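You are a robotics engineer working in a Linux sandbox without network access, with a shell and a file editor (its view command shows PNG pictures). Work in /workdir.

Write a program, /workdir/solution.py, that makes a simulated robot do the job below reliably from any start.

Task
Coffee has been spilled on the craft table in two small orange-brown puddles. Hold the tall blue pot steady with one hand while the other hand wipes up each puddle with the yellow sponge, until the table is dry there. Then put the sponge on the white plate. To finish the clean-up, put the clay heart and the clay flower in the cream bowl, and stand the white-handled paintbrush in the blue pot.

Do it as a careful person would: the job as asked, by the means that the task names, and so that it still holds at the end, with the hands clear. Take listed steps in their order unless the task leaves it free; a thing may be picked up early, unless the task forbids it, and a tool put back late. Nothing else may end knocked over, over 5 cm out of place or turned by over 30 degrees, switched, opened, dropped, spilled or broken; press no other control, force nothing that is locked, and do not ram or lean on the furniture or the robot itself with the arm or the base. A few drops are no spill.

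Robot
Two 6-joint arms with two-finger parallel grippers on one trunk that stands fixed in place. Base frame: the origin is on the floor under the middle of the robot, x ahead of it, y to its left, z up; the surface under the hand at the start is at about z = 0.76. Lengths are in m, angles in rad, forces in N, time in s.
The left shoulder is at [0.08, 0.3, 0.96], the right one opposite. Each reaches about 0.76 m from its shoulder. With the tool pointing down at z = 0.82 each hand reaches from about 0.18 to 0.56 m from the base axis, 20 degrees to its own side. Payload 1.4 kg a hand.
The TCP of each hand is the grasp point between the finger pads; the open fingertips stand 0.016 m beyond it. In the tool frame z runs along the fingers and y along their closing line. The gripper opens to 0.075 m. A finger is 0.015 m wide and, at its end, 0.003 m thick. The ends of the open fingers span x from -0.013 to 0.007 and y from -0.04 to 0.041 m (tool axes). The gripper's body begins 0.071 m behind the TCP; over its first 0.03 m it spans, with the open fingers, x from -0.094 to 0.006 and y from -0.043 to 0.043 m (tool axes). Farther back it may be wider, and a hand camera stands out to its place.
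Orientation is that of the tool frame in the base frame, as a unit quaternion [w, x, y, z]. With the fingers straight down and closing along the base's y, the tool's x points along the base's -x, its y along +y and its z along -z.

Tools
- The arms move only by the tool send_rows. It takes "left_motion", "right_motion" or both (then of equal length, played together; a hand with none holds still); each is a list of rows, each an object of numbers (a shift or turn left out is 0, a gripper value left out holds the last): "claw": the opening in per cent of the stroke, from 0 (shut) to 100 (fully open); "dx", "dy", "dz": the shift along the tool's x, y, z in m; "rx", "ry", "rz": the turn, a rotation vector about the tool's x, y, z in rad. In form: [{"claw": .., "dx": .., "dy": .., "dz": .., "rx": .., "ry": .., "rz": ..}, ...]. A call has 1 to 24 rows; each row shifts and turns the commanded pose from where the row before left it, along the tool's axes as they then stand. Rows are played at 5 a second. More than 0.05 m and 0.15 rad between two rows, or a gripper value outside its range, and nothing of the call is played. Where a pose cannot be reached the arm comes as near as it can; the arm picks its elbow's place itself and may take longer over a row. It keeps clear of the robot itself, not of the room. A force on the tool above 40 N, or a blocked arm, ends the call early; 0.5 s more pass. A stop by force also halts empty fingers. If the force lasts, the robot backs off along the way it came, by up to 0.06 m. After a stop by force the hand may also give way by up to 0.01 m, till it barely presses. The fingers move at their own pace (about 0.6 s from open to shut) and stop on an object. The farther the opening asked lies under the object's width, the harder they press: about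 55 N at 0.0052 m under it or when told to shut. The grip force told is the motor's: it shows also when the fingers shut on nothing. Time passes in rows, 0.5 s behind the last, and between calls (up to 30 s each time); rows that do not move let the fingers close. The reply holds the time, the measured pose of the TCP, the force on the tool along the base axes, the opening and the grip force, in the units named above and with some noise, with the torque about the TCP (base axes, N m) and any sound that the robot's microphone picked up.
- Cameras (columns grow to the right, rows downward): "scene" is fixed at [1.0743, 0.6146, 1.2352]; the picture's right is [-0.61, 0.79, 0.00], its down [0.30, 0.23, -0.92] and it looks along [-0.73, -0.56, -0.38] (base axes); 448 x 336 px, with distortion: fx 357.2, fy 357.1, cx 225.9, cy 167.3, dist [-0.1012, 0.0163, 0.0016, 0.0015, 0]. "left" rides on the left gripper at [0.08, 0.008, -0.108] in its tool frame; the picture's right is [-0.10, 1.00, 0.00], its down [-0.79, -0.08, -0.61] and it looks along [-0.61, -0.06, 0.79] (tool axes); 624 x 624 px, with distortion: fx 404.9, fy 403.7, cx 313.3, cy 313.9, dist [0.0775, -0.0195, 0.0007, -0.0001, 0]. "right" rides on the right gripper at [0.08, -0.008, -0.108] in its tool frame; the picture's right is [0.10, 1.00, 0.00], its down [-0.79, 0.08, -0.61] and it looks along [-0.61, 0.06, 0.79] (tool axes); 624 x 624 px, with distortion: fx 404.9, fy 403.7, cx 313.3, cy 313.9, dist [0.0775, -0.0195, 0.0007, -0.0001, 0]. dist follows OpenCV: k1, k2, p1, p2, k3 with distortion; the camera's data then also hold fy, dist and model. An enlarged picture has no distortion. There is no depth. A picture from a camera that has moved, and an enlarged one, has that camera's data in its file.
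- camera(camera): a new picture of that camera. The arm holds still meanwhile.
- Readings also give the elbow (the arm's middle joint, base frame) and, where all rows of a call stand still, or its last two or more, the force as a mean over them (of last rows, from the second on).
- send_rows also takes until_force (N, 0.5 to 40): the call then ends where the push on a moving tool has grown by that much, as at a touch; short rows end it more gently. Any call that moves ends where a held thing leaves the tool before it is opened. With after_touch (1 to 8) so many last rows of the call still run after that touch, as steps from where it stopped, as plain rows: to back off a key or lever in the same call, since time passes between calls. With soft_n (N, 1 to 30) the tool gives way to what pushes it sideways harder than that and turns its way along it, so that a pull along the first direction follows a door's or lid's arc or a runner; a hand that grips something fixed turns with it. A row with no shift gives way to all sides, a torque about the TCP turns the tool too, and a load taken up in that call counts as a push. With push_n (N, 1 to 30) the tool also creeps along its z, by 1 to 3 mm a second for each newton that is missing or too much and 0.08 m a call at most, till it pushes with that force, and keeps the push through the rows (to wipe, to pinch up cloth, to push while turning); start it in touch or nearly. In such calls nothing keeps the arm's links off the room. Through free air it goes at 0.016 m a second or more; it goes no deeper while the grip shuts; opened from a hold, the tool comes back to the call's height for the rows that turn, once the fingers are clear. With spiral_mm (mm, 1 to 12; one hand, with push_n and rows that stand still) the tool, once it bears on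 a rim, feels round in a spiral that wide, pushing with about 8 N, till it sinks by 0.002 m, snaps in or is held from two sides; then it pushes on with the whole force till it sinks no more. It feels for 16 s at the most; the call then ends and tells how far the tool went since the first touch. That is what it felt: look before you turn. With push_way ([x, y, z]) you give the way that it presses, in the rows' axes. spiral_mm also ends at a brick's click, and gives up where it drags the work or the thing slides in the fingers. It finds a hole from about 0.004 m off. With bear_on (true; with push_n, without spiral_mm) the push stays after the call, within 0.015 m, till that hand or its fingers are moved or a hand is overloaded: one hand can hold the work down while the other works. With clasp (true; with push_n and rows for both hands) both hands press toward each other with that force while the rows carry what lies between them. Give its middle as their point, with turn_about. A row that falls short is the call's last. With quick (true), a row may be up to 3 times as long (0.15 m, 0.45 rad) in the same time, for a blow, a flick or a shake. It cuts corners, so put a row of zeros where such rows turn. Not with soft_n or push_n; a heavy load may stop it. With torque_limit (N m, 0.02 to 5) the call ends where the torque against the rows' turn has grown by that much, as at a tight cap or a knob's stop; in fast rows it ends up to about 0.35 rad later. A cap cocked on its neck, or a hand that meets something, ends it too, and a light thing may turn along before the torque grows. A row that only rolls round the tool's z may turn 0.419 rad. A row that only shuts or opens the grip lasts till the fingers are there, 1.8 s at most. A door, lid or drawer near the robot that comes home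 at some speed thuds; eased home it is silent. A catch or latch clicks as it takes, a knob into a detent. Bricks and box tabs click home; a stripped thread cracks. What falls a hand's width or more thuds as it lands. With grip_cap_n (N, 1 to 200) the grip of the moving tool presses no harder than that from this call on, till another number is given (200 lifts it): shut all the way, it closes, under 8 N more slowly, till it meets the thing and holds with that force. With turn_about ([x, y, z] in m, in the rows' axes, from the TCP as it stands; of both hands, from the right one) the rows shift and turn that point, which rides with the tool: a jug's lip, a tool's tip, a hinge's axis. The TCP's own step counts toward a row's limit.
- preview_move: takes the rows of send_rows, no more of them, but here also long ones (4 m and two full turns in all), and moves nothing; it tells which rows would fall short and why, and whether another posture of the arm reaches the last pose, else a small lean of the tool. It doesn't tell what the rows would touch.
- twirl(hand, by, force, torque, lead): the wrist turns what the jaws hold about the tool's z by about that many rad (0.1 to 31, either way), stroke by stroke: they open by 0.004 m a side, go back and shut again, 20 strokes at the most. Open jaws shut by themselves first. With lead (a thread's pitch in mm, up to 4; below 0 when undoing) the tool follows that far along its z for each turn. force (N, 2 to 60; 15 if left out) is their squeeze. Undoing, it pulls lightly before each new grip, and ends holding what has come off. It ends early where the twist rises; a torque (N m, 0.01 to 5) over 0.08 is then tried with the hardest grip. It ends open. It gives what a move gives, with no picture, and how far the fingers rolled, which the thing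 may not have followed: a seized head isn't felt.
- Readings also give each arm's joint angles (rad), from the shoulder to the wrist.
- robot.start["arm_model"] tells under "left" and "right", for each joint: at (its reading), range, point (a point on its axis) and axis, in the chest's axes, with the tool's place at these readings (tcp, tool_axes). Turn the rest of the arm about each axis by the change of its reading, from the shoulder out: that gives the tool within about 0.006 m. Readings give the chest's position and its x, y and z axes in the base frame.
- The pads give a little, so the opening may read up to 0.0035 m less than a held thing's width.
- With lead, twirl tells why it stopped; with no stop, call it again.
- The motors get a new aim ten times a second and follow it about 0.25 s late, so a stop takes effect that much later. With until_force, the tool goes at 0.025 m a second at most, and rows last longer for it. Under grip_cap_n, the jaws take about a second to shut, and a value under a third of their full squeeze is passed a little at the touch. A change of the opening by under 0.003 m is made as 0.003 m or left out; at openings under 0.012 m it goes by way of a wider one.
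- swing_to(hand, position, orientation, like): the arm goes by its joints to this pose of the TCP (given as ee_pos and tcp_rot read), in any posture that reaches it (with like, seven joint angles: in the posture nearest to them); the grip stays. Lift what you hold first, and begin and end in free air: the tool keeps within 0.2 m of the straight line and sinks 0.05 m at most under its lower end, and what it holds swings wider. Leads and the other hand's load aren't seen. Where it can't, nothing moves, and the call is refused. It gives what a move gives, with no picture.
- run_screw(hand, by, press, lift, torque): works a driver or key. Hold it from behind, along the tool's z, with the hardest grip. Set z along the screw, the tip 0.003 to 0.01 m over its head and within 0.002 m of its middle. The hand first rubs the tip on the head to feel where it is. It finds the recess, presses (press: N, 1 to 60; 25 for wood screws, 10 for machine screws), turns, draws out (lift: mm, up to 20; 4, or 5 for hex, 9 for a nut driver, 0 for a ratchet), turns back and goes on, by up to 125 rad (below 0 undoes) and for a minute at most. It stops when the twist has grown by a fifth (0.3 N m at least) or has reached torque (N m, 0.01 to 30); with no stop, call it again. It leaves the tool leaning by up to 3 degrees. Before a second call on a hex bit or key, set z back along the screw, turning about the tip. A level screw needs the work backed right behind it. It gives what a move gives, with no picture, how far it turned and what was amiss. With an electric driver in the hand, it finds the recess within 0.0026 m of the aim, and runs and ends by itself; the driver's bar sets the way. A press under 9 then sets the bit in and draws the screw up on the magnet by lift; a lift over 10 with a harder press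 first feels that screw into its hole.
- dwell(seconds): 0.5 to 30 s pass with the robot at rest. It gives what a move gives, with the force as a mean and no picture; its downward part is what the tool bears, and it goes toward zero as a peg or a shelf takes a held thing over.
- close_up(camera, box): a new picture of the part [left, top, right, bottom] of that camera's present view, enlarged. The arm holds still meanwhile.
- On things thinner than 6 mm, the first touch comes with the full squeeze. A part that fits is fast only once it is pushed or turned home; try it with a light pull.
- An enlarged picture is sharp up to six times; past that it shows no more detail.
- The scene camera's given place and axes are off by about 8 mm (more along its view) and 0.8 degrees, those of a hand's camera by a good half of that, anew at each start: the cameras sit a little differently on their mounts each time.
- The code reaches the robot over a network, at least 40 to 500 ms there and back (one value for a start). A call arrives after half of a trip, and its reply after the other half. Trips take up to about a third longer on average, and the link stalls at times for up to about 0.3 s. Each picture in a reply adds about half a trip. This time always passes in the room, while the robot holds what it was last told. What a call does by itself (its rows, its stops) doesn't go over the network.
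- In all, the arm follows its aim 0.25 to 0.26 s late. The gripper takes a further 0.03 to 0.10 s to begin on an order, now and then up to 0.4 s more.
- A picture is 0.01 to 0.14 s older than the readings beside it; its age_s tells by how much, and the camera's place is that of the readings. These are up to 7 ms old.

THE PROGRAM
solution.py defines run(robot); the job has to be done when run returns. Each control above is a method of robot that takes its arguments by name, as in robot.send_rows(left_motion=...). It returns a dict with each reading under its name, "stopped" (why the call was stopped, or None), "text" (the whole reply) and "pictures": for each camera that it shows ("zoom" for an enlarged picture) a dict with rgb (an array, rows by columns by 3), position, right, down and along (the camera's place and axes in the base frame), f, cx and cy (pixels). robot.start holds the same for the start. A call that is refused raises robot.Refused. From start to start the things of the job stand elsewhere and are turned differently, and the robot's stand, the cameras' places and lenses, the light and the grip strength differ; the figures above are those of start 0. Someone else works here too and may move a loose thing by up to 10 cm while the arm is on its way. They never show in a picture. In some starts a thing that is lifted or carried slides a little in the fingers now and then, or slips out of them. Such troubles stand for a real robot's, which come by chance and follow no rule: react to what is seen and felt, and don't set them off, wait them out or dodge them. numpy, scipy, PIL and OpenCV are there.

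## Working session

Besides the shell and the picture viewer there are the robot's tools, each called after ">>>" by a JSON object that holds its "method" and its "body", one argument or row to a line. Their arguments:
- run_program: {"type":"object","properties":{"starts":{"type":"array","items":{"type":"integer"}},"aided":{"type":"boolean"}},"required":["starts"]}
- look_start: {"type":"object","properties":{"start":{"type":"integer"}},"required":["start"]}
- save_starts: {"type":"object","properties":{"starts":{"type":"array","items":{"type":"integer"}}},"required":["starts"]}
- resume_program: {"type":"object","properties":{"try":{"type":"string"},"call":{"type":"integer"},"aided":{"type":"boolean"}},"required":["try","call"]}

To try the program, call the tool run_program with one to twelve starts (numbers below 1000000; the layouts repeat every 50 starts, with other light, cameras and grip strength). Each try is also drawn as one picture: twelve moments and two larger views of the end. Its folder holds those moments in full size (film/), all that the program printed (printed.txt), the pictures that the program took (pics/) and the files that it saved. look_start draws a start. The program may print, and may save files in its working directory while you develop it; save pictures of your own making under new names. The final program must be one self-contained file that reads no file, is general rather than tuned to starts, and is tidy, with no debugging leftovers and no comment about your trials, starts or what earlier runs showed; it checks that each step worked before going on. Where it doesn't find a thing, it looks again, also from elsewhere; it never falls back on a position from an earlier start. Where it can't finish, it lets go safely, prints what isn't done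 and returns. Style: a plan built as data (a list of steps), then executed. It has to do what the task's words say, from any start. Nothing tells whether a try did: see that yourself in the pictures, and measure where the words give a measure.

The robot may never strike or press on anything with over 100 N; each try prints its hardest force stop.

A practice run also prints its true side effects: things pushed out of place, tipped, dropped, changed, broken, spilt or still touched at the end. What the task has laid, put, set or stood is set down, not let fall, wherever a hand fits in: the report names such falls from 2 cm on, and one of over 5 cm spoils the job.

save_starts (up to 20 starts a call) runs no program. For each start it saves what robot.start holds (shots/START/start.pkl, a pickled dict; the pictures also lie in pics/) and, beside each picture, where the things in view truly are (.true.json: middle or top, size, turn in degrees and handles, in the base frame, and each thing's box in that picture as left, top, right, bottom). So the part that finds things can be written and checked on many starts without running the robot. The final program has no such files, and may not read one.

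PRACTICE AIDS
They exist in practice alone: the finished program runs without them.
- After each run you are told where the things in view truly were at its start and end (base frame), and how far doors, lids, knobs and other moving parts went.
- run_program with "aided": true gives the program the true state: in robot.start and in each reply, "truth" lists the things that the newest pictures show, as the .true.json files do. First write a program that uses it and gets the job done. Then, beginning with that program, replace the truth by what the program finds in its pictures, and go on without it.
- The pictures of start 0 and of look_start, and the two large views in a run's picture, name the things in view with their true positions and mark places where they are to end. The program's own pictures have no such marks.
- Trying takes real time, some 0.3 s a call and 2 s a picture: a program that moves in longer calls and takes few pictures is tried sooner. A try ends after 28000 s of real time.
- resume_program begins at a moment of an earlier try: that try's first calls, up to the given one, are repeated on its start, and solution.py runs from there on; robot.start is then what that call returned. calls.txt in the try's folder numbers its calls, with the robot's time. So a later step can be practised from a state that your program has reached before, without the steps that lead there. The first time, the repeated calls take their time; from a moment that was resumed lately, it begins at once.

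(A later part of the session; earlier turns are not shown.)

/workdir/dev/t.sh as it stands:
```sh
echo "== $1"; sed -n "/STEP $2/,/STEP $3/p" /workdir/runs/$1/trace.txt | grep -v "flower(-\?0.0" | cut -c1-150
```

>>> {"method": "run_program", "body": {
  "starts": [237,239,250,251,252,253,254,255,256,257,258,259],
  "aided": true
}}

```text
start 237: the program ran to its end; ended at 522 s after 211 calls; force stops 0; side effects: none; picture: runs/036_start237/film.png
truly, at the start (base frame, m): brush pot middle [0.508, -0.053, 0.808], turned -17.0 degrees; sponge middle [0.502, 0.195, 0.776]; side plate middle [0.553, 0.441, 0.77], turned -38.0 degrees; clay heart middle [0.64, -0.175, 0.766], turned 180.0 degrees; cereal bowl middle [0.553, -0.411, 0.794], turned -29.0 degrees; clay flower middle [0.616, -0.082, 0.777], turned -87.0 degrees; flat paintbrush middle [0.428, -0.171, 0.764], turned 78.0 degrees; brush pot top [0.508, -0.053, 0.764], turned -17.0 degrees
truly, at the end (base frame, m): brush pot middle [0.546, 0.004, 0.808], turned -17.0 degrees; sponge middle [0.558, 0.443, 0.782]; side plate middle [0.553, 0.441, 0.77], turned -38.0 degrees; cereal bowl middle [0.553, -0.411, 0.794], turned -29.0 degrees; clay flower middle [0.554, -0.408, 0.798], turned -121.0 degrees; flat paintbrush middle [0.567, 0.002, 0.845], turned -4.0 degrees; brush pot top [0.546, 0.004, 0.764], turned -17.0 degrees; fine paintbrush middle [0.48, -0.683, 0.764], turned -89.0 degrees; right table drawer middle [0.579, -0.29, 0.653], slid to 0.0 (shut 0.0, open 0.33)
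truly, parts that move: left table drawer slides from 0 (shut) to 330 (open) mm: 0 at the start, 0 to 0 on the way, 0 at the end; right table drawer slides from 0 (shut) to 330 (open) mm: 0 at the start, 0 to 0 on the way, 0 at the end; silver bottle flip lid turns from 0 (shut) to 150 (open) degrees: -0 at the start, -0 to -0 on the way, -0 at the end; raw sienna bottle flip lid turns from 0 (shut) to 150 (open) degrees: 0 at the start, 0 to 0 on the way, 0 at the end; snow white bottle flip lid turns from 0 (shut) to 150 (open) degrees: -0 at the start, -0 to -0 on the way, -0 at the end
hold the pot steady: the pot is not seen where it was
All done.
cpu 59 MB 395

start 239: the program ran to its end; ended at 512 s after 237 calls; force stops 0; side effects: none; picture: runs/036_start239/film.png
truly, at the start (base frame, m): brush pot middle [0.483, -0.15, 0.808], turned -151.0 degrees; sponge middle [0.505, 0.103, 0.776]; side plate middle [0.441, 0.381, 0.77], turned -160.0 degrees; clay heart middle [0.552, -0.293, 0.766], turned -24.0 degrees; cereal bowl middle [0.56, -0.463, 0.794], turned -124.0 degrees; clay flower middle [0.619, -0.193, 0.777], turned -1.0 degrees; flat paintbrush middle [0.384, -0.259, 0.764], turned 100.0 degrees; brush pot top [0.483, -0.15, 0.764], turned -151.0 degrees
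truly, at the end (base frame, m): brush pot middle [0.425, -0.17, 0.808], turned -159.0 degrees; sponge middle [0.445, 0.38, 0.782]; side plate middle [0.441, 0.381, 0.77], turned -160.0 degrees; cereal bowl middle [0.56, -0.463, 0.794], turned -124.0 degrees; clay flower middle [0.561, -0.466, 0.798], turned -13.0 degrees; flat paintbrush middle [0.446, -0.175, 0.845], turned 1.0 degrees; brush pot top [0.425, -0.17, 0.764], turned -159.0 degrees; right table drawer middle [0.579, -0.39, 0.653], slid to 0.0 (shut 0.0, open 0.33)
truly, parts that move: left table drawer slides from 0 (shut) to 330 (open) mm: 0 at the start, 0 to 0 on the way, 0 at the end; right table drawer slides from 0 (shut) to 330 (open) mm: 0 at the start, 0 to 0 on the way, 0 at the end; raw sienna bottle flip lid turns from 0 (shut) to 150 (open) degrees: 0 at the start, 0 to 0 on the way, 0 at the end; silver bottle flip lid turns from 0 (shut) to 150 (open) degrees: -0 at the start, -0 to -0 on the way, -0 at the end; snow white bottle flip lid turns from 0 (shut) to 150 (open) degrees: -0 at the start, -0 to -0 on the way, -0 at the end
hold the pot steady: the pot is not seen where it was
stand the paintbrush in the pot: the brush has swivelled in the fingers
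All done.
cpu 65 MB 372

start 250: the program ran to its end; ended at 465 s after 187 calls; force stops 0; side effects: none; picture: runs/036_start250/film.png
truly, at the start (base frame, m): brush pot middle [0.402, -0.208, 0.808], turned 84.0 degrees; sponge middle [0.461, 0.083, 0.776]; side plate middle [0.417, 0.313, 0.77], turned 26.0 degrees; clay heart middle [0.59, -0.275, 0.766], turned 180.0 degrees; cereal bowl middle [0.439, -0.463, 0.794], turned -68.0 degrees; clay flower middle [0.556, -0.115, 0.777], turned -118.0 degrees; flat paintbrush middle [0.397, -0.325, 0.764], turned 177.0 degrees; brush pot top [0.402, -0.208, 0.764], turned 84.0 degrees; right table drawer middle [0.529, -0.39, 0.653], slid to 0.0 (shut 0.0, open 0.33)
truly, at the end (base frame, m): brush pot middle [0.405, -0.207, 0.808], turned 80.0 degrees; sponge middle [0.419, 0.315, 0.782]; side plate middle [0.417, 0.313, 0.77], turned 26.0 degrees; clay heart middle [0.438, -0.465, 0.774], turned -180.0 degrees; cereal bowl middle [0.437, -0.465, 0.794], turned -67.0 degrees; clay flower middle [0.439, -0.469, 0.798], turned -136.0 degrees; flat paintbrush middle [0.42, -0.222, 0.845], turned -44.0 degrees; brush pot top [0.405, -0.207, 0.764], turned 80.0 degrees; right table drawer middle [0.529, -0.39, 0.653], slid to 0.0 (shut 0.0, open 0.33); tumbler middle [0.54, 0.66, 0.806], turned 180.0 degrees
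truly, parts that move: right table drawer slides from 0 (shut) to 330 (open) mm: 0 at the start, 0 to 0 on the way, 0 at the end; left table drawer slides from 0 (shut) to 330 (open) mm: 0 at the start, 0 to 0 on the way, 0 at the end; silver bottle flip lid turns from 0 (shut) to 150 (open) degrees: -0 at the start, -0 to -0 on the way, -0 at the end; raw sienna bottle flip lid turns from 0 (shut) to 150 (open) degrees: 0 at the start, 0 to 0 on the way, 0 at the end
stand the paintbrush in the pot: the brush has swivelled in the fingers
All done.
cpu 56 MB 379

start 251: the program ran to its end; ended at 465 s after 200 calls; force stops 0; side effects: none; picture: runs/036_start251/film.png
truly, at the start (base frame, m): brush pot middle [0.469, -0.256, 0.808], turned -110.0 degrees; sponge middle [0.498, 0.09, 0.776]; side plate middle [0.544, 0.375, 0.77], turned -92.0 degrees; clay heart middle [0.64, -0.275, 0.766], turned 180.0 degrees; cereal bowl middle [0.467, -0.471, 0.794], turned 133.0 degrees; clay flower middle [0.613, -0.138, 0.777], turned -165.0 degrees; flat paintbrush middle [0.417, -0.33, 0.764], turned 179.0 degrees; brush pot top [0.469, -0.256, 0.764], turned -110.0 degrees
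truly, at the end (base frame, m): brush pot middle [0.469, -0.256, 0.808], turned -111.0 degrees; sponge middle [0.548, 0.374, 0.782]; side plate middle [0.544, 0.375, 0.77], turned -92.0 degrees; cereal bowl middle [0.467, -0.471, 0.794], turned 133.0 degrees; clay flower middle [0.468, -0.477, 0.798], turned 164.0 degrees; flat paintbrush middle [0.48, -0.275, 0.845], turned -52.0 degrees; brush pot top [0.469, -0.256, 0.764], turned -111.0 degrees; left table drawer middle [0.58, 0.33, 0.653], slid to 0.0 (shut 0.0, open 0.33); right table drawer middle [0.579, -0.39, 0.653], slid to 0.0 (shut 0.0, open 0.33)
truly, parts that move: left table drawer slides from 0 (shut) to 330 (open) mm: 0 at the start, 0 to 0 on the way, 0 at the end; right table drawer slides from 0 (shut) to 330 (open) mm: 0 at the start, 0 to 0 on the way, 0 at the end; silver bottle flip lid turns from 0 (shut) to 150 (open) degrees: -0 at the start, -0 to -0 on the way, -0 at the end; raw sienna bottle flip lid turns from 0 (shut) to 150 (open) degrees: 0 at the start, 0 to 0 on the way, 0 at the end; snow white bottle flip lid turns from 0 (shut) to 150 (open) degrees: -0 at the start, -0 to -0 on the way, -0 at the end
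put the clay flower in the bowl: stopped in row 11 (right hand): the held thing left the tool; the commanded pose is now the measured one
All done.
cpu 64 MB 383

start 252: the program ran to its end; ended at 424 s after 188 calls; force stops 0; side effects: none; picture: runs/036_start252/film.png
truly, at the start (base frame, m): brush pot middle [0.467, -0.101, 0.808], turned -35.0 degrees; sponge middle [0.463, 0.148, 0.776]; side plate middle [0.492, 0.347, 0.77], turned 157.0 degrees; clay heart middle [0.59, -0.225, 0.766], turned 180.0 degrees; cereal bowl middle [0.518, -0.438, 0.794], turned 139.0 degrees; clay flower middle [0.57, -0.067, 0.777], turned -178.0 degrees; flat paintbrush middle [0.358, -0.163, 0.764], turned -86.0 degrees; brush pot top [0.467, -0.101, 0.764], turned -35.0 degrees
truly, at the end (base frame, m): brush pot middle [0.468, -0.103, 0.808], turned -38.0 degrees; sponge middle [0.494, 0.343, 0.782]; side plate middle [0.492, 0.347, 0.77], turned 157.0 degrees; cereal bowl middle [0.518, -0.438, 0.794], turned 139.0 degrees; clay flower middle [0.518, -0.437, 0.798], turned -164.0 degrees; flat paintbrush middle [0.476, -0.084, 0.845], turned 60.0 degrees; brush pot top [0.468, -0.103, 0.764], turned -38.0 degrees; right table drawer middle [0.529, -0.34, 0.653], slid to 0.0 (shut 0.0, open 0.33); red paint dish middle [0.55, -0.63, 0.773], turned 180.0 degrees; fine paintbrush middle [0.43, -0.733, 0.764], turned -89.0 degrees
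truly, parts that move: left table drawer slides from 0 (shut) to 330 (open) mm: 0 at the start, 0 to 0 on the way, 0 at the end; right table drawer slides from 0 (shut) to 330 (open) mm: 0 at the start, 0 to 0 on the way, 0 at the end; silver bottle flip lid turns from 0 (shut) to 150 (open) degrees: -0 at the start, -0 to -0 on the way, -0 at the end; raw sienna bottle flip lid turns from 0 (shut) to 150 (open) degrees: 0 at the start, 0 to 0 on the way, 0 at the end; snow white bottle flip lid turns from 0 (shut) to 150 (open) degrees: -0 at the start, -0 to -0 on the way, -0 at the end
All done.
cpu 55 MB 381

start 253: the program ran to its end; ended at 493 s after 220 calls; force stops 0; side effects: none; picture: runs/036_start253/film.png
truly, at the start (base frame, m): brush pot middle [0.565, -0.129, 0.808], turned -41.0 degrees; sponge middle [0.46, 0.152, 0.776]; side plate middle [0.413, 0.34, 0.77], turned -100.0 degrees; clay heart middle [0.59, -0.225, 0.766], turned 180.0 degrees; cereal bowl middle [0.389, -0.38, 0.794], turned -6.0 degrees; clay flower middle [0.558, -0.022, 0.777], turned 88.0 degrees; flat paintbrush middle [0.41, -0.182, 0.764], turned -156.0 degrees; brush pot top [0.565, -0.129, 0.764], turned -41.0 degrees; fine paintbrush middle [0.43, -0.733, 0.764], turned -89.0 degrees; red paint dish middle [0.55, -0.63, 0.773], turned 180.0 degrees; wide paintbrush middle [0.47, -0.733, 0.764], turned -89.0 degrees
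truly, at the end (base frame, m): brush pot middle [0.55, -0.189, 0.808], turned -46.0 degrees; sponge middle [0.419, 0.341, 0.782]; side plate middle [0.413, 0.34, 0.77], turned -100.0 degrees; clay heart middle [0.392, -0.378, 0.774], turned -175.0 degrees; cereal bowl middle [0.389, -0.38, 0.794], turned -6.0 degrees; clay flower middle [0.393, -0.382, 0.798], turned -3.0 degrees; flat paintbrush middle [0.536, -0.204, 0.845], turned -134.0 degrees; brush pot top [0.55, -0.189, 0.764], turned -46.0 degrees; right table drawer middle [0.529, -0.34, 0.653], slid to 0.0 (shut 0.0, open 0.33); red paint dish middle [0.55, -0.63, 0.773], turned 180.0 degrees; fine paintbrush middle [0.43, -0.733, 0.764], turned -89.0 degrees
truly, parts that move: left table drawer slides from 0 (shut) to 330 (open) mm: 0 at the start, 0 to 0 on the way, 0 at the end; right table drawer slides from 0 (shut) to 330 (open) mm: 0 at the start, 0 to 0 on the way, 0 at the end; raw sienna bottle flip lid turns from 0 (shut) to 150 (open) degrees: 0 at the start, 0 to 0 on the way, 0 at the end; silver bottle flip lid turns from 0 (shut) to 150 (open) degrees: -0 at the start, -0 to -0 on the way, -0 at the end; snow white bottle flip lid turns from 0 (shut) to 150 (open) degrees: -0 at the start, -0 to -0 on the way, -0 at the end
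stand the paintbrush in the pot: the pot is not seen where it was
stand the paintbrush in the pot: the brush has swivelled in the fingers
All done.
cpu 59 MB 373

start 254: the program ran to its end; ended at 524 s after 215 calls; force stops 0; side effects: none; picture: runs/036_start254/film.png
truly, at the start (base frame, m): brush pot middle [0.472, -0.16, 0.808], turned 76.0 degrees; sponge middle [0.481, 0.134, 0.776]; side plate middle [0.465, 0.313, 0.77], turned -169.0 degrees; clay heart middle [0.64, -0.225, 0.766], turned 180.0 degrees; cereal bowl middle [0.487, -0.366, 0.794], turned 86.0 degrees; clay flower middle [0.631, -0.13, 0.777], turned 180.0 degrees; flat paintbrush middle [0.563, -0.124, 0.764], turned 88.0 degrees; brush pot top [0.472, -0.16, 0.764], turned 76.0 degrees; fine paintbrush middle [0.48, -0.733, 0.764], turned -89.0 degrees
truly, at the end (base frame, m): brush pot middle [0.471, -0.161, 0.808], turned 77.0 degrees; sponge middle [0.465, 0.311, 0.782]; side plate middle [0.465, 0.313, 0.77], turned -169.0 degrees; clay heart middle [0.486, -0.364, 0.774], turned -106.0 degrees; cereal bowl middle [0.487, -0.366, 0.794], turned 87.0 degrees; clay flower middle [0.49, -0.37, 0.798], turned 166.0 degrees; flat paintbrush middle [0.481, -0.178, 0.845], turned -58.0 degrees; brush pot top [0.471, -0.161, 0.764], turned 77.0 degrees; right table drawer middle [0.579, -0.34, 0.653], slid to 0.0 (shut 0.0, open 0.33)
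truly, parts that move: left table drawer slides from 0 (shut) to 330 (open) mm: 0 at the start, 0 to 0 on the way, 0 at the end; right table drawer slides from 0 (shut) to 330 (open) mm: 0 at the start, 0 to 0 on the way, 0 at the end; silver bottle flip lid turns from 0 (shut) to 150 (open) degrees: -0 at the start, -0 to -0 on the way, -0 at the end; raw sienna bottle flip lid turns from 0 (shut) to 150 (open) degrees: 0 at the start, 0 to 0 on the way, 0 at the end; snow white bottle flip lid turns from 0 (shut) to 150 (open) degrees: -0 at the start, -0 to -0 on the way, -0 at the end
All done.
cpu 59 MB 374

start 255: the program ran to its end; ended at 439 s after 208 calls; force stops 0; side effects: none; picture: runs/036_start255/film.png
truly, at the start (base frame, m): brush pot middle [0.468, -0.198, 0.808], turned -176.0 degrees; sponge middle [0.501, 0.108, 0.776]; side plate middle [0.462, 0.295, 0.77], turned -6.0 degrees; clay heart middle [0.64, -0.275, 0.766], turned 180.0 degrees; cereal bowl middle [0.562, -0.506, 0.794], turned -74.0 degrees; clay flower middle [0.601, -0.165, 0.777], turned 85.0 degrees; flat paintbrush middle [0.499, -0.297, 0.764], turned 153.0 degrees; brush pot top [0.468, -0.198, 0.764], turned -176.0 degrees
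truly, at the end (base frame, m): brush pot middle [0.467, -0.197, 0.808], turned -173.0 degrees; sponge middle [0.465, 0.296, 0.782]; side plate middle [0.462, 0.295, 0.77], turned -6.0 degrees; cereal bowl middle [0.562, -0.506, 0.794], turned -74.0 degrees; clay flower middle [0.563, -0.503, 0.798], turned -35.0 degrees; flat paintbrush middle [0.48, -0.181, 0.845], turned 56.0 degrees; brush pot top [0.467, -0.197, 0.764], turned -173.0 degrees; right table drawer middle [0.579, -0.39, 0.653], slid to 0.0 (shut 0.0, open 0.33)
truly, parts that move: left table drawer slides from 0 (shut) to 330 (open) mm: 0 at the start, 0 to 0 on the way, 0 at the end; right table drawer slides from 0 (shut) to 330 (open) mm: 0 at the start, 0 to 0 on the way, 0 at the end; silver bottle flip lid turns from 0 (shut) to 150 (open) degrees: -0 at the start, -0 to -0 on the way, -0 at the end; raw sienna bottle flip lid turns from 0 (shut) to 150 (open) degrees: 0 at the start, 0 to 0 on the way, 0 at the end; snow white bottle flip lid turns from 0 (shut) to 150 (open) degrees: -0 at the start, -0 to -0 on the way, -0 at the end
All done.
cpu 55 MB 399

start 256: the program ran to its end; ended at 408 s after 181 calls; force stops 0; side effects: none; picture: runs/036_start256/film.png
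truly, at the start (base frame, m): brush pot middle [0.455, -0.201, 0.808], turned -141.0 degrees; sponge middle [0.548, 0.09, 0.776]; side plate middle [0.548, 0.276, 0.77], turned 115.0 degrees; clay heart middle [0.69, -0.275, 0.766], turned 180.0 degrees; cereal bowl middle [0.542, -0.501, 0.794], turned 129.0 degrees; clay flower middle [0.66, -0.121, 0.777], turned 168.0 degrees; flat paintbrush middle [0.576, -0.36, 0.764], turned 176.0 degrees; brush pot top [0.455, -0.201, 0.764], turned -141.0 degrees
truly, at the end (base frame, m): brush pot middle [0.462, -0.195, 0.808], turned -155.0 degrees; sponge middle [0.55, 0.277, 0.782]; side plate middle [0.548, 0.276, 0.77], turned 115.0 degrees; cereal bowl middle [0.542, -0.501, 0.794], turned 129.0 degrees; clay flower middle [0.546, -0.5, 0.798], turned 131.0 degrees; flat paintbrush middle [0.454, -0.175, 0.845], turned 112.0 degrees; brush pot top [0.462, -0.195, 0.764], turned -155.0 degrees
truly, parts that move: left table drawer slides from 0 (shut) to 330 (open) mm: 0 at the start, 0 to 0 on the way, 0 at the end; right table drawer slides from 0 (shut) to 330 (open) mm: 0 at the start, 0 to 0 on the way, 0 at the end; silver bottle flip lid turns from 0 (shut) to 150 (open) degrees: -0 at the start, -0 to -0 on the way, -0 at the end; raw sienna bottle flip lid turns from 0 (shut) to 150 (open) degrees: 0 at the start, 0 to 0 on the way, 0 at the end; snow white bottle flip lid turns from 0 (shut) to 150 (open) degrees: -0 at the start, -0 to -0 on the way, -0 at the end
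All done.
cpu 49 MB 391

start 257: the program ran to its end; ended at 405 s after 181 calls; force stops 0; side effects: none; picture: runs/036_start257/film.png
truly, at the start (base frame, m): brush pot middle [0.426, -0.12, 0.808], turned -148.0 degrees; sponge middle [0.497, 0.14, 0.776]; side plate middle [0.582, 0.338, 0.77], turned 84.0 degrees; clay heart middle [0.605, -0.283, 0.766], turned -175.0 degrees; cereal bowl middle [0.521, -0.453, 0.794], turned -16.0 degrees; clay flower middle [0.629, -0.037, 0.777], turned 52.0 degrees; flat paintbrush middle [0.532, -0.142, 0.764], turned 107.0 degrees; brush pot top [0.426, -0.12, 0.764], turned -148.0 degrees
truly, at the end (base frame, m): brush pot middle [0.426, -0.12, 0.808], turned -147.0 degrees; sponge middle [0.585, 0.338, 0.782]; side plate middle [0.582, 0.338, 0.77], turned 84.0 degrees; cereal bowl middle [0.521, -0.453, 0.794], turned -16.0 degrees; clay flower middle [0.523, -0.456, 0.798], turned 16.0 degrees; flat paintbrush middle [0.438, -0.103, 0.845], turned 51.0 degrees; brush pot top [0.426, -0.12, 0.764], turned -147.0 degrees; right table drawer middle [0.579, -0.34, 0.653], slid to 0.0 (shut 0.0, open 0.33)
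truly, parts that move: left table drawer slides from 0 (shut) to 330 (open) mm: 0 at the start, 0 to 0 on the way, 0 at the end; right table drawer slides from 0 (shut) to 330 (open) mm: 0 at the start, 0 to 0 on the way, 0 at the end; silver bottle flip lid turns from 0 (shut) to 150 (open) degrees: -0 at the start, -0 to -0 on the way, -0 at the end; raw sienna bottle flip lid turns from 0 (shut) to 150 (open) degrees: 0 at the start, 0 to 0 on the way, 0 at the end; snow white bottle flip lid turns from 0 (shut) to 150 (open) degrees: -0 at the start, -0 to -0 on the way, -0 at the end
All done.
cpu 53 MB 393

start 258: the program ran to its end; ended at 514 s after 205 calls; force stops 0; side effects: none; picture: runs/036_start258/film.png
truly, at the start (base frame, m): brush pot middle [0.52, -0.106, 0.808], turned -37.0 degrees; sponge middle [0.548, 0.14, 0.776]; side plate middle [0.581, 0.423, 0.77], turned -53.0 degrees; clay heart middle [0.683, -0.211, 0.766], turned -38.0 degrees; cereal bowl middle [0.561, -0.377, 0.794], turned 166.0 degrees; clay flower middle [0.665, -0.065, 0.777], turned -114.0 degrees; flat paintbrush middle [0.472, -0.222, 0.764], turned 27.0 degrees; brush pot top [0.52, -0.106, 0.764], turned -37.0 degrees
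truly, at the end (base frame, m): brush pot middle [0.522, -0.107, 0.808], turned -38.0 degrees; sponge middle [0.585, 0.423, 0.782]; side plate middle [0.581, 0.423, 0.77], turned -53.0 degrees; clay heart middle [0.559, -0.379, 0.774], turned -95.0 degrees; cereal bowl middle [0.561, -0.377, 0.794], turned 166.0 degrees; clay flower middle [0.566, -0.378, 0.798], turned 178.0 degrees; flat paintbrush middle [0.542, -0.11, 0.845], turned 0.0 degrees; brush pot top [0.522, -0.107, 0.764], turned -38.0 degrees
truly, parts that move: left table drawer slides from 0 (shut) to 330 (open) mm: 0 at the start, 0 to 0 on the way, 0 at the end; right table drawer slides from 0 (shut) to 330 (open) mm: 0 at the start, 0 to 0 on the way, 0 at the end; silver bottle flip lid turns from 0 (shut) to 150 (open) degrees: -0 at the start, -0 to -0 on the way, -0 at the end; raw sienna bottle flip lid turns from 0 (shut) to 150 (open) degrees: 0 at the start, 0 to 0 on the way, 0 at the end; snow white bottle flip lid turns from 0 (shut) to 150 (open) degrees: -0 at the start, -0 to -0 on the way, -0 at the end
put the clay heart in the bowl: the heart is not seen where it was
All done.
cpu 61 MB 400

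start 259: the program ran to its end; ended at 477 s after 196 calls; force stops 0; side effects: none; picture: runs/036_start259/film.png
truly, at the start (base frame, m): brush pot middle [0.523, -0.221, 0.808], turned 170.0 degrees; sponge middle [0.498, 0.14, 0.776]; side plate middle [0.58, 0.352, 0.77], turned 170.0 degrees; clay heart middle [0.627, -0.273, 0.766], turned 140.0 degrees; cereal bowl middle [0.525, -0.424, 0.794], turned -4.0 degrees; clay flower middle [0.616, -0.074, 0.777], turned 82.0 degrees; flat paintbrush middle [0.403, -0.25, 0.764], turned -91.0 degrees; brush pot top [0.523, -0.221, 0.764], turned 170.0 degrees; fine paintbrush middle [0.48, -0.733, 0.764], turned -89.0 degrees
truly, at the end (base frame, m): brush pot middle [0.523, -0.221, 0.808], turned 171.0 degrees; sponge middle [0.585, 0.352, 0.782]; side plate middle [0.58, 0.352, 0.77], turned 170.0 degrees; cereal bowl middle [0.525, -0.424, 0.794], turned -4.0 degrees; clay flower middle [0.525, -0.42, 0.798], turned 65.0 degrees; flat paintbrush middle [0.536, -0.204, 0.845], turned 56.0 degrees; brush pot top [0.523, -0.221, 0.764], turned 171.0 degrees; right table drawer middle [0.579, -0.34, 0.653], slid to 0.0 (shut 0.0, open 0.33)
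truly, parts that move: left table drawer slides from 0 (shut) to 330 (open) mm: 0 at the start, 0 to 0 on the way, 0 at the end; right table drawer slides from 0 (shut) to 330 (open) mm: 0 at the start, 0 to 0 on the way, 0 at the end; silver bottle flip lid turns from 0 (shut) to 150 (open) degrees: -0 at the start, -0 to -0 on the way, -0 at the end; raw sienna bottle flip lid turns from 0 (shut) to 150 (open) degrees: 0 at the start, 0 to 0 on the way, 0 at the end
All done.
cpu 52 MB 394
```

```bash
cd /workdir; sh dev/t.sh 036_start250 "stand the" "take the hands" | grep -v slide; sh dev/t.sh 036_start251 "put the clay fl" "stand the"| grep -v slide; sh dev/t.sh 036_start253 "stand the" "take the hands"| grep -v slide; grep -h "wet" runs/03[56]_*/trace.txt | awk '{print $3}' | sort | uniq -c
```

```text
== 036_start250
[146] STEP stand the paintbrush in the pot
[147] grasp brush right w7 tilt25 c0.1 [ 0.04 -0.  ]
[150]    see brush(0.396,-0.324,178) s0.85 v1.00
[152]    see brush(0.396,-0.324,177) s0.68 v1.00
[157]    held w6.0 F55.0
[158]    inhand brush [8. 1. 7.] tilt 10 1 w 0.006 at [ 0.36  -0.321  0.834]
[159]    inhand brush [6. 3. 3.] tilt 71 64 w 0.006 at [ 0.421 -0.286  0.976]
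[160]    inhand brush [3. 0. 1.] tilt 93 83 w 0.006 at [ 0.419 -0.213  0.978]
[162]    rod 0.91 -10 0.5
[164]    rod 0.84 -10 0.5
[166]    rod 0.9 -9 0.55
stand the paintbrush in the pot: the brush has swivelled in the fingers
[167]    inhand brush [-1. -0. -3.] tilt 93 92 w 0.006 at [ 0.418 -0.214  0.975]
[172]    rod 0.73 -1 0.73
[172]    see pot(0.399,-0.214,0) s0.94 v1.00
[174]    see pot(0.398,-0.214,0) s0.91 v1.00
[176]    see pot(0.399,-0.214,0) s0.88 v0.99
[180]    TRUTH moved brush [ 0.406 -0.218  0.858] [ 0.42  -0.222  0.845] -44.0 68
[184]    see pot(0.407,-0.208,0) s1.01 v1.00
[184]    brush score True
[184] STEP take the hands clear
== 036_start251
[123] STEP put the clay flower in the bowl
[125] grasp flower right w52 tilt20 c2.1 [ 0.025 -0.014]
[129]    see flower(0.611,-0.139,-164) s0.75 v1.00
[132]    see flower(0.611,-0.139,-164) s0.49 v0.95
[135]    held w53.3 F58.7
[136]    inhand flower [34. -2. 64.] tilt 0 1 w 0.0 at [ 0.576 -0.14   0.777]
put the clay flower in the bowl: stopped in row 11 (right hand): the held thing left the tool; the commanded pose is now the measured one
[139]    see flower(0.577,-0.141,-168) s0.84 v1.00
[141] grasp flower right w51 tilt35 c2.3 [-0.008  0.018]
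[145]    see flower(0.577,-0.140,-169) s0.83 v0.97
[148]    see flower(0.576,-0.140,-169) s0.62 v0.99
[150]    held w52.9 F58.8
[151]    inhand flower [ 0. -2.  3.] tilt 2 2 w 0.0529 at [ 0.551 -0.115  0.845]
[154]    see bowl(0.462,-0.484,0) s0.76 v0.27
[156]    see bowl(0.465,-0.487,0) s0.54 v0.30
[158]    see bowl(0.467,-0.477,0) s1.29 v0.06
[158]    see bowl(0.475,-0.473,0) s1.27 v0.06
[160]    inhand flower [2. 2. 3.] tilt 8 9 w 0.0529 at [ 0.468 -0.475  0.8  ]
[165]    see bowl(0.464,-0.477,0) s0.86 v0.86
[165]    see bowl(0.503,-0.480,0) s0.45 v0.82
[165]    see flower(0.467,-0.481,165) s0.57 v1.00
[165] STEP stand the paintbrush in the pot
== 036_start253
[157] STEP stand the paintbrush in the pot
[158] grasp brush right w7 tilt25 c0.1 [ 0.04 -0.  ]
[161]    see brush(0.409,-0.182,-154) s0.94 v1.00
[164]    see brush(0.410,-0.181,-155) s0.86 v1.00
[169]    held w6.0 F50.8
[170]    inhand brush [10.  1.  6.] tilt 7 0 w 0.006 at [ 0.376 -0.196  0.838]
[172]    inhand brush [7. 2. 2.] tilt 90 81 w 0.006 at [ 0.547 -0.147  1.005]
stand the paintbrush in the pot: the pot is not seen where it was
[179]    see pot(0.551,-0.193,0) s1.04 v0.74
[185]    rod 0.91 -11 0.47
[187]    rod 1.0 -8 0.41
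[189]    rod 1.0 -8 0.4
stand the paintbrush in the pot: the brush has swivelled in the fingers
[190]    inhand brush [ 4. -0. -4.] tilt 91 90 w 0.006 at [ 0.551 -0.181  0.982]
[194]    inhand brush [5. 2. 0.] tilt 59 59 w 0.006 at [ 0.497 -0.228  0.983]
[195]    inhand brush [ 3.  1. -3.] tilt 88 87 w 0.006 at [ 0.545 -0.194  0.979]
[198]    rod 1.0 -4 1.0
[198]    see pot(0.544,-0.187,0) s0.93 v0.36
[198]    see pot(0.517,-0.174,0) s0.40 v0.79
[201]    see pot(0.544,-0.188,0) s1.02 v1.00
[203]    see pot(0.544,-0.188,0) s0.98 v0.65
[205]    see pot(0.544,-0.189,0) s1.00 v0.34
[214]    TRUTH moved brush [ 0.539 -0.197  0.856] [ 0.533 -0.202  0.854] -142.0 87
[215]    TRUTH moved brush [ 0.533 -0.202  0.854] [ 0.536 -0.204  0.845] -134.0 75
[217]    see pot(0.550,-0.189,0) s0.97 v1.00
[217]    see pot(0.550,-0.193,0) s0.96 v1.00
[217]    brush score True
[217] STEP take the hands clear
     48 0
      1 356
      1 91
```

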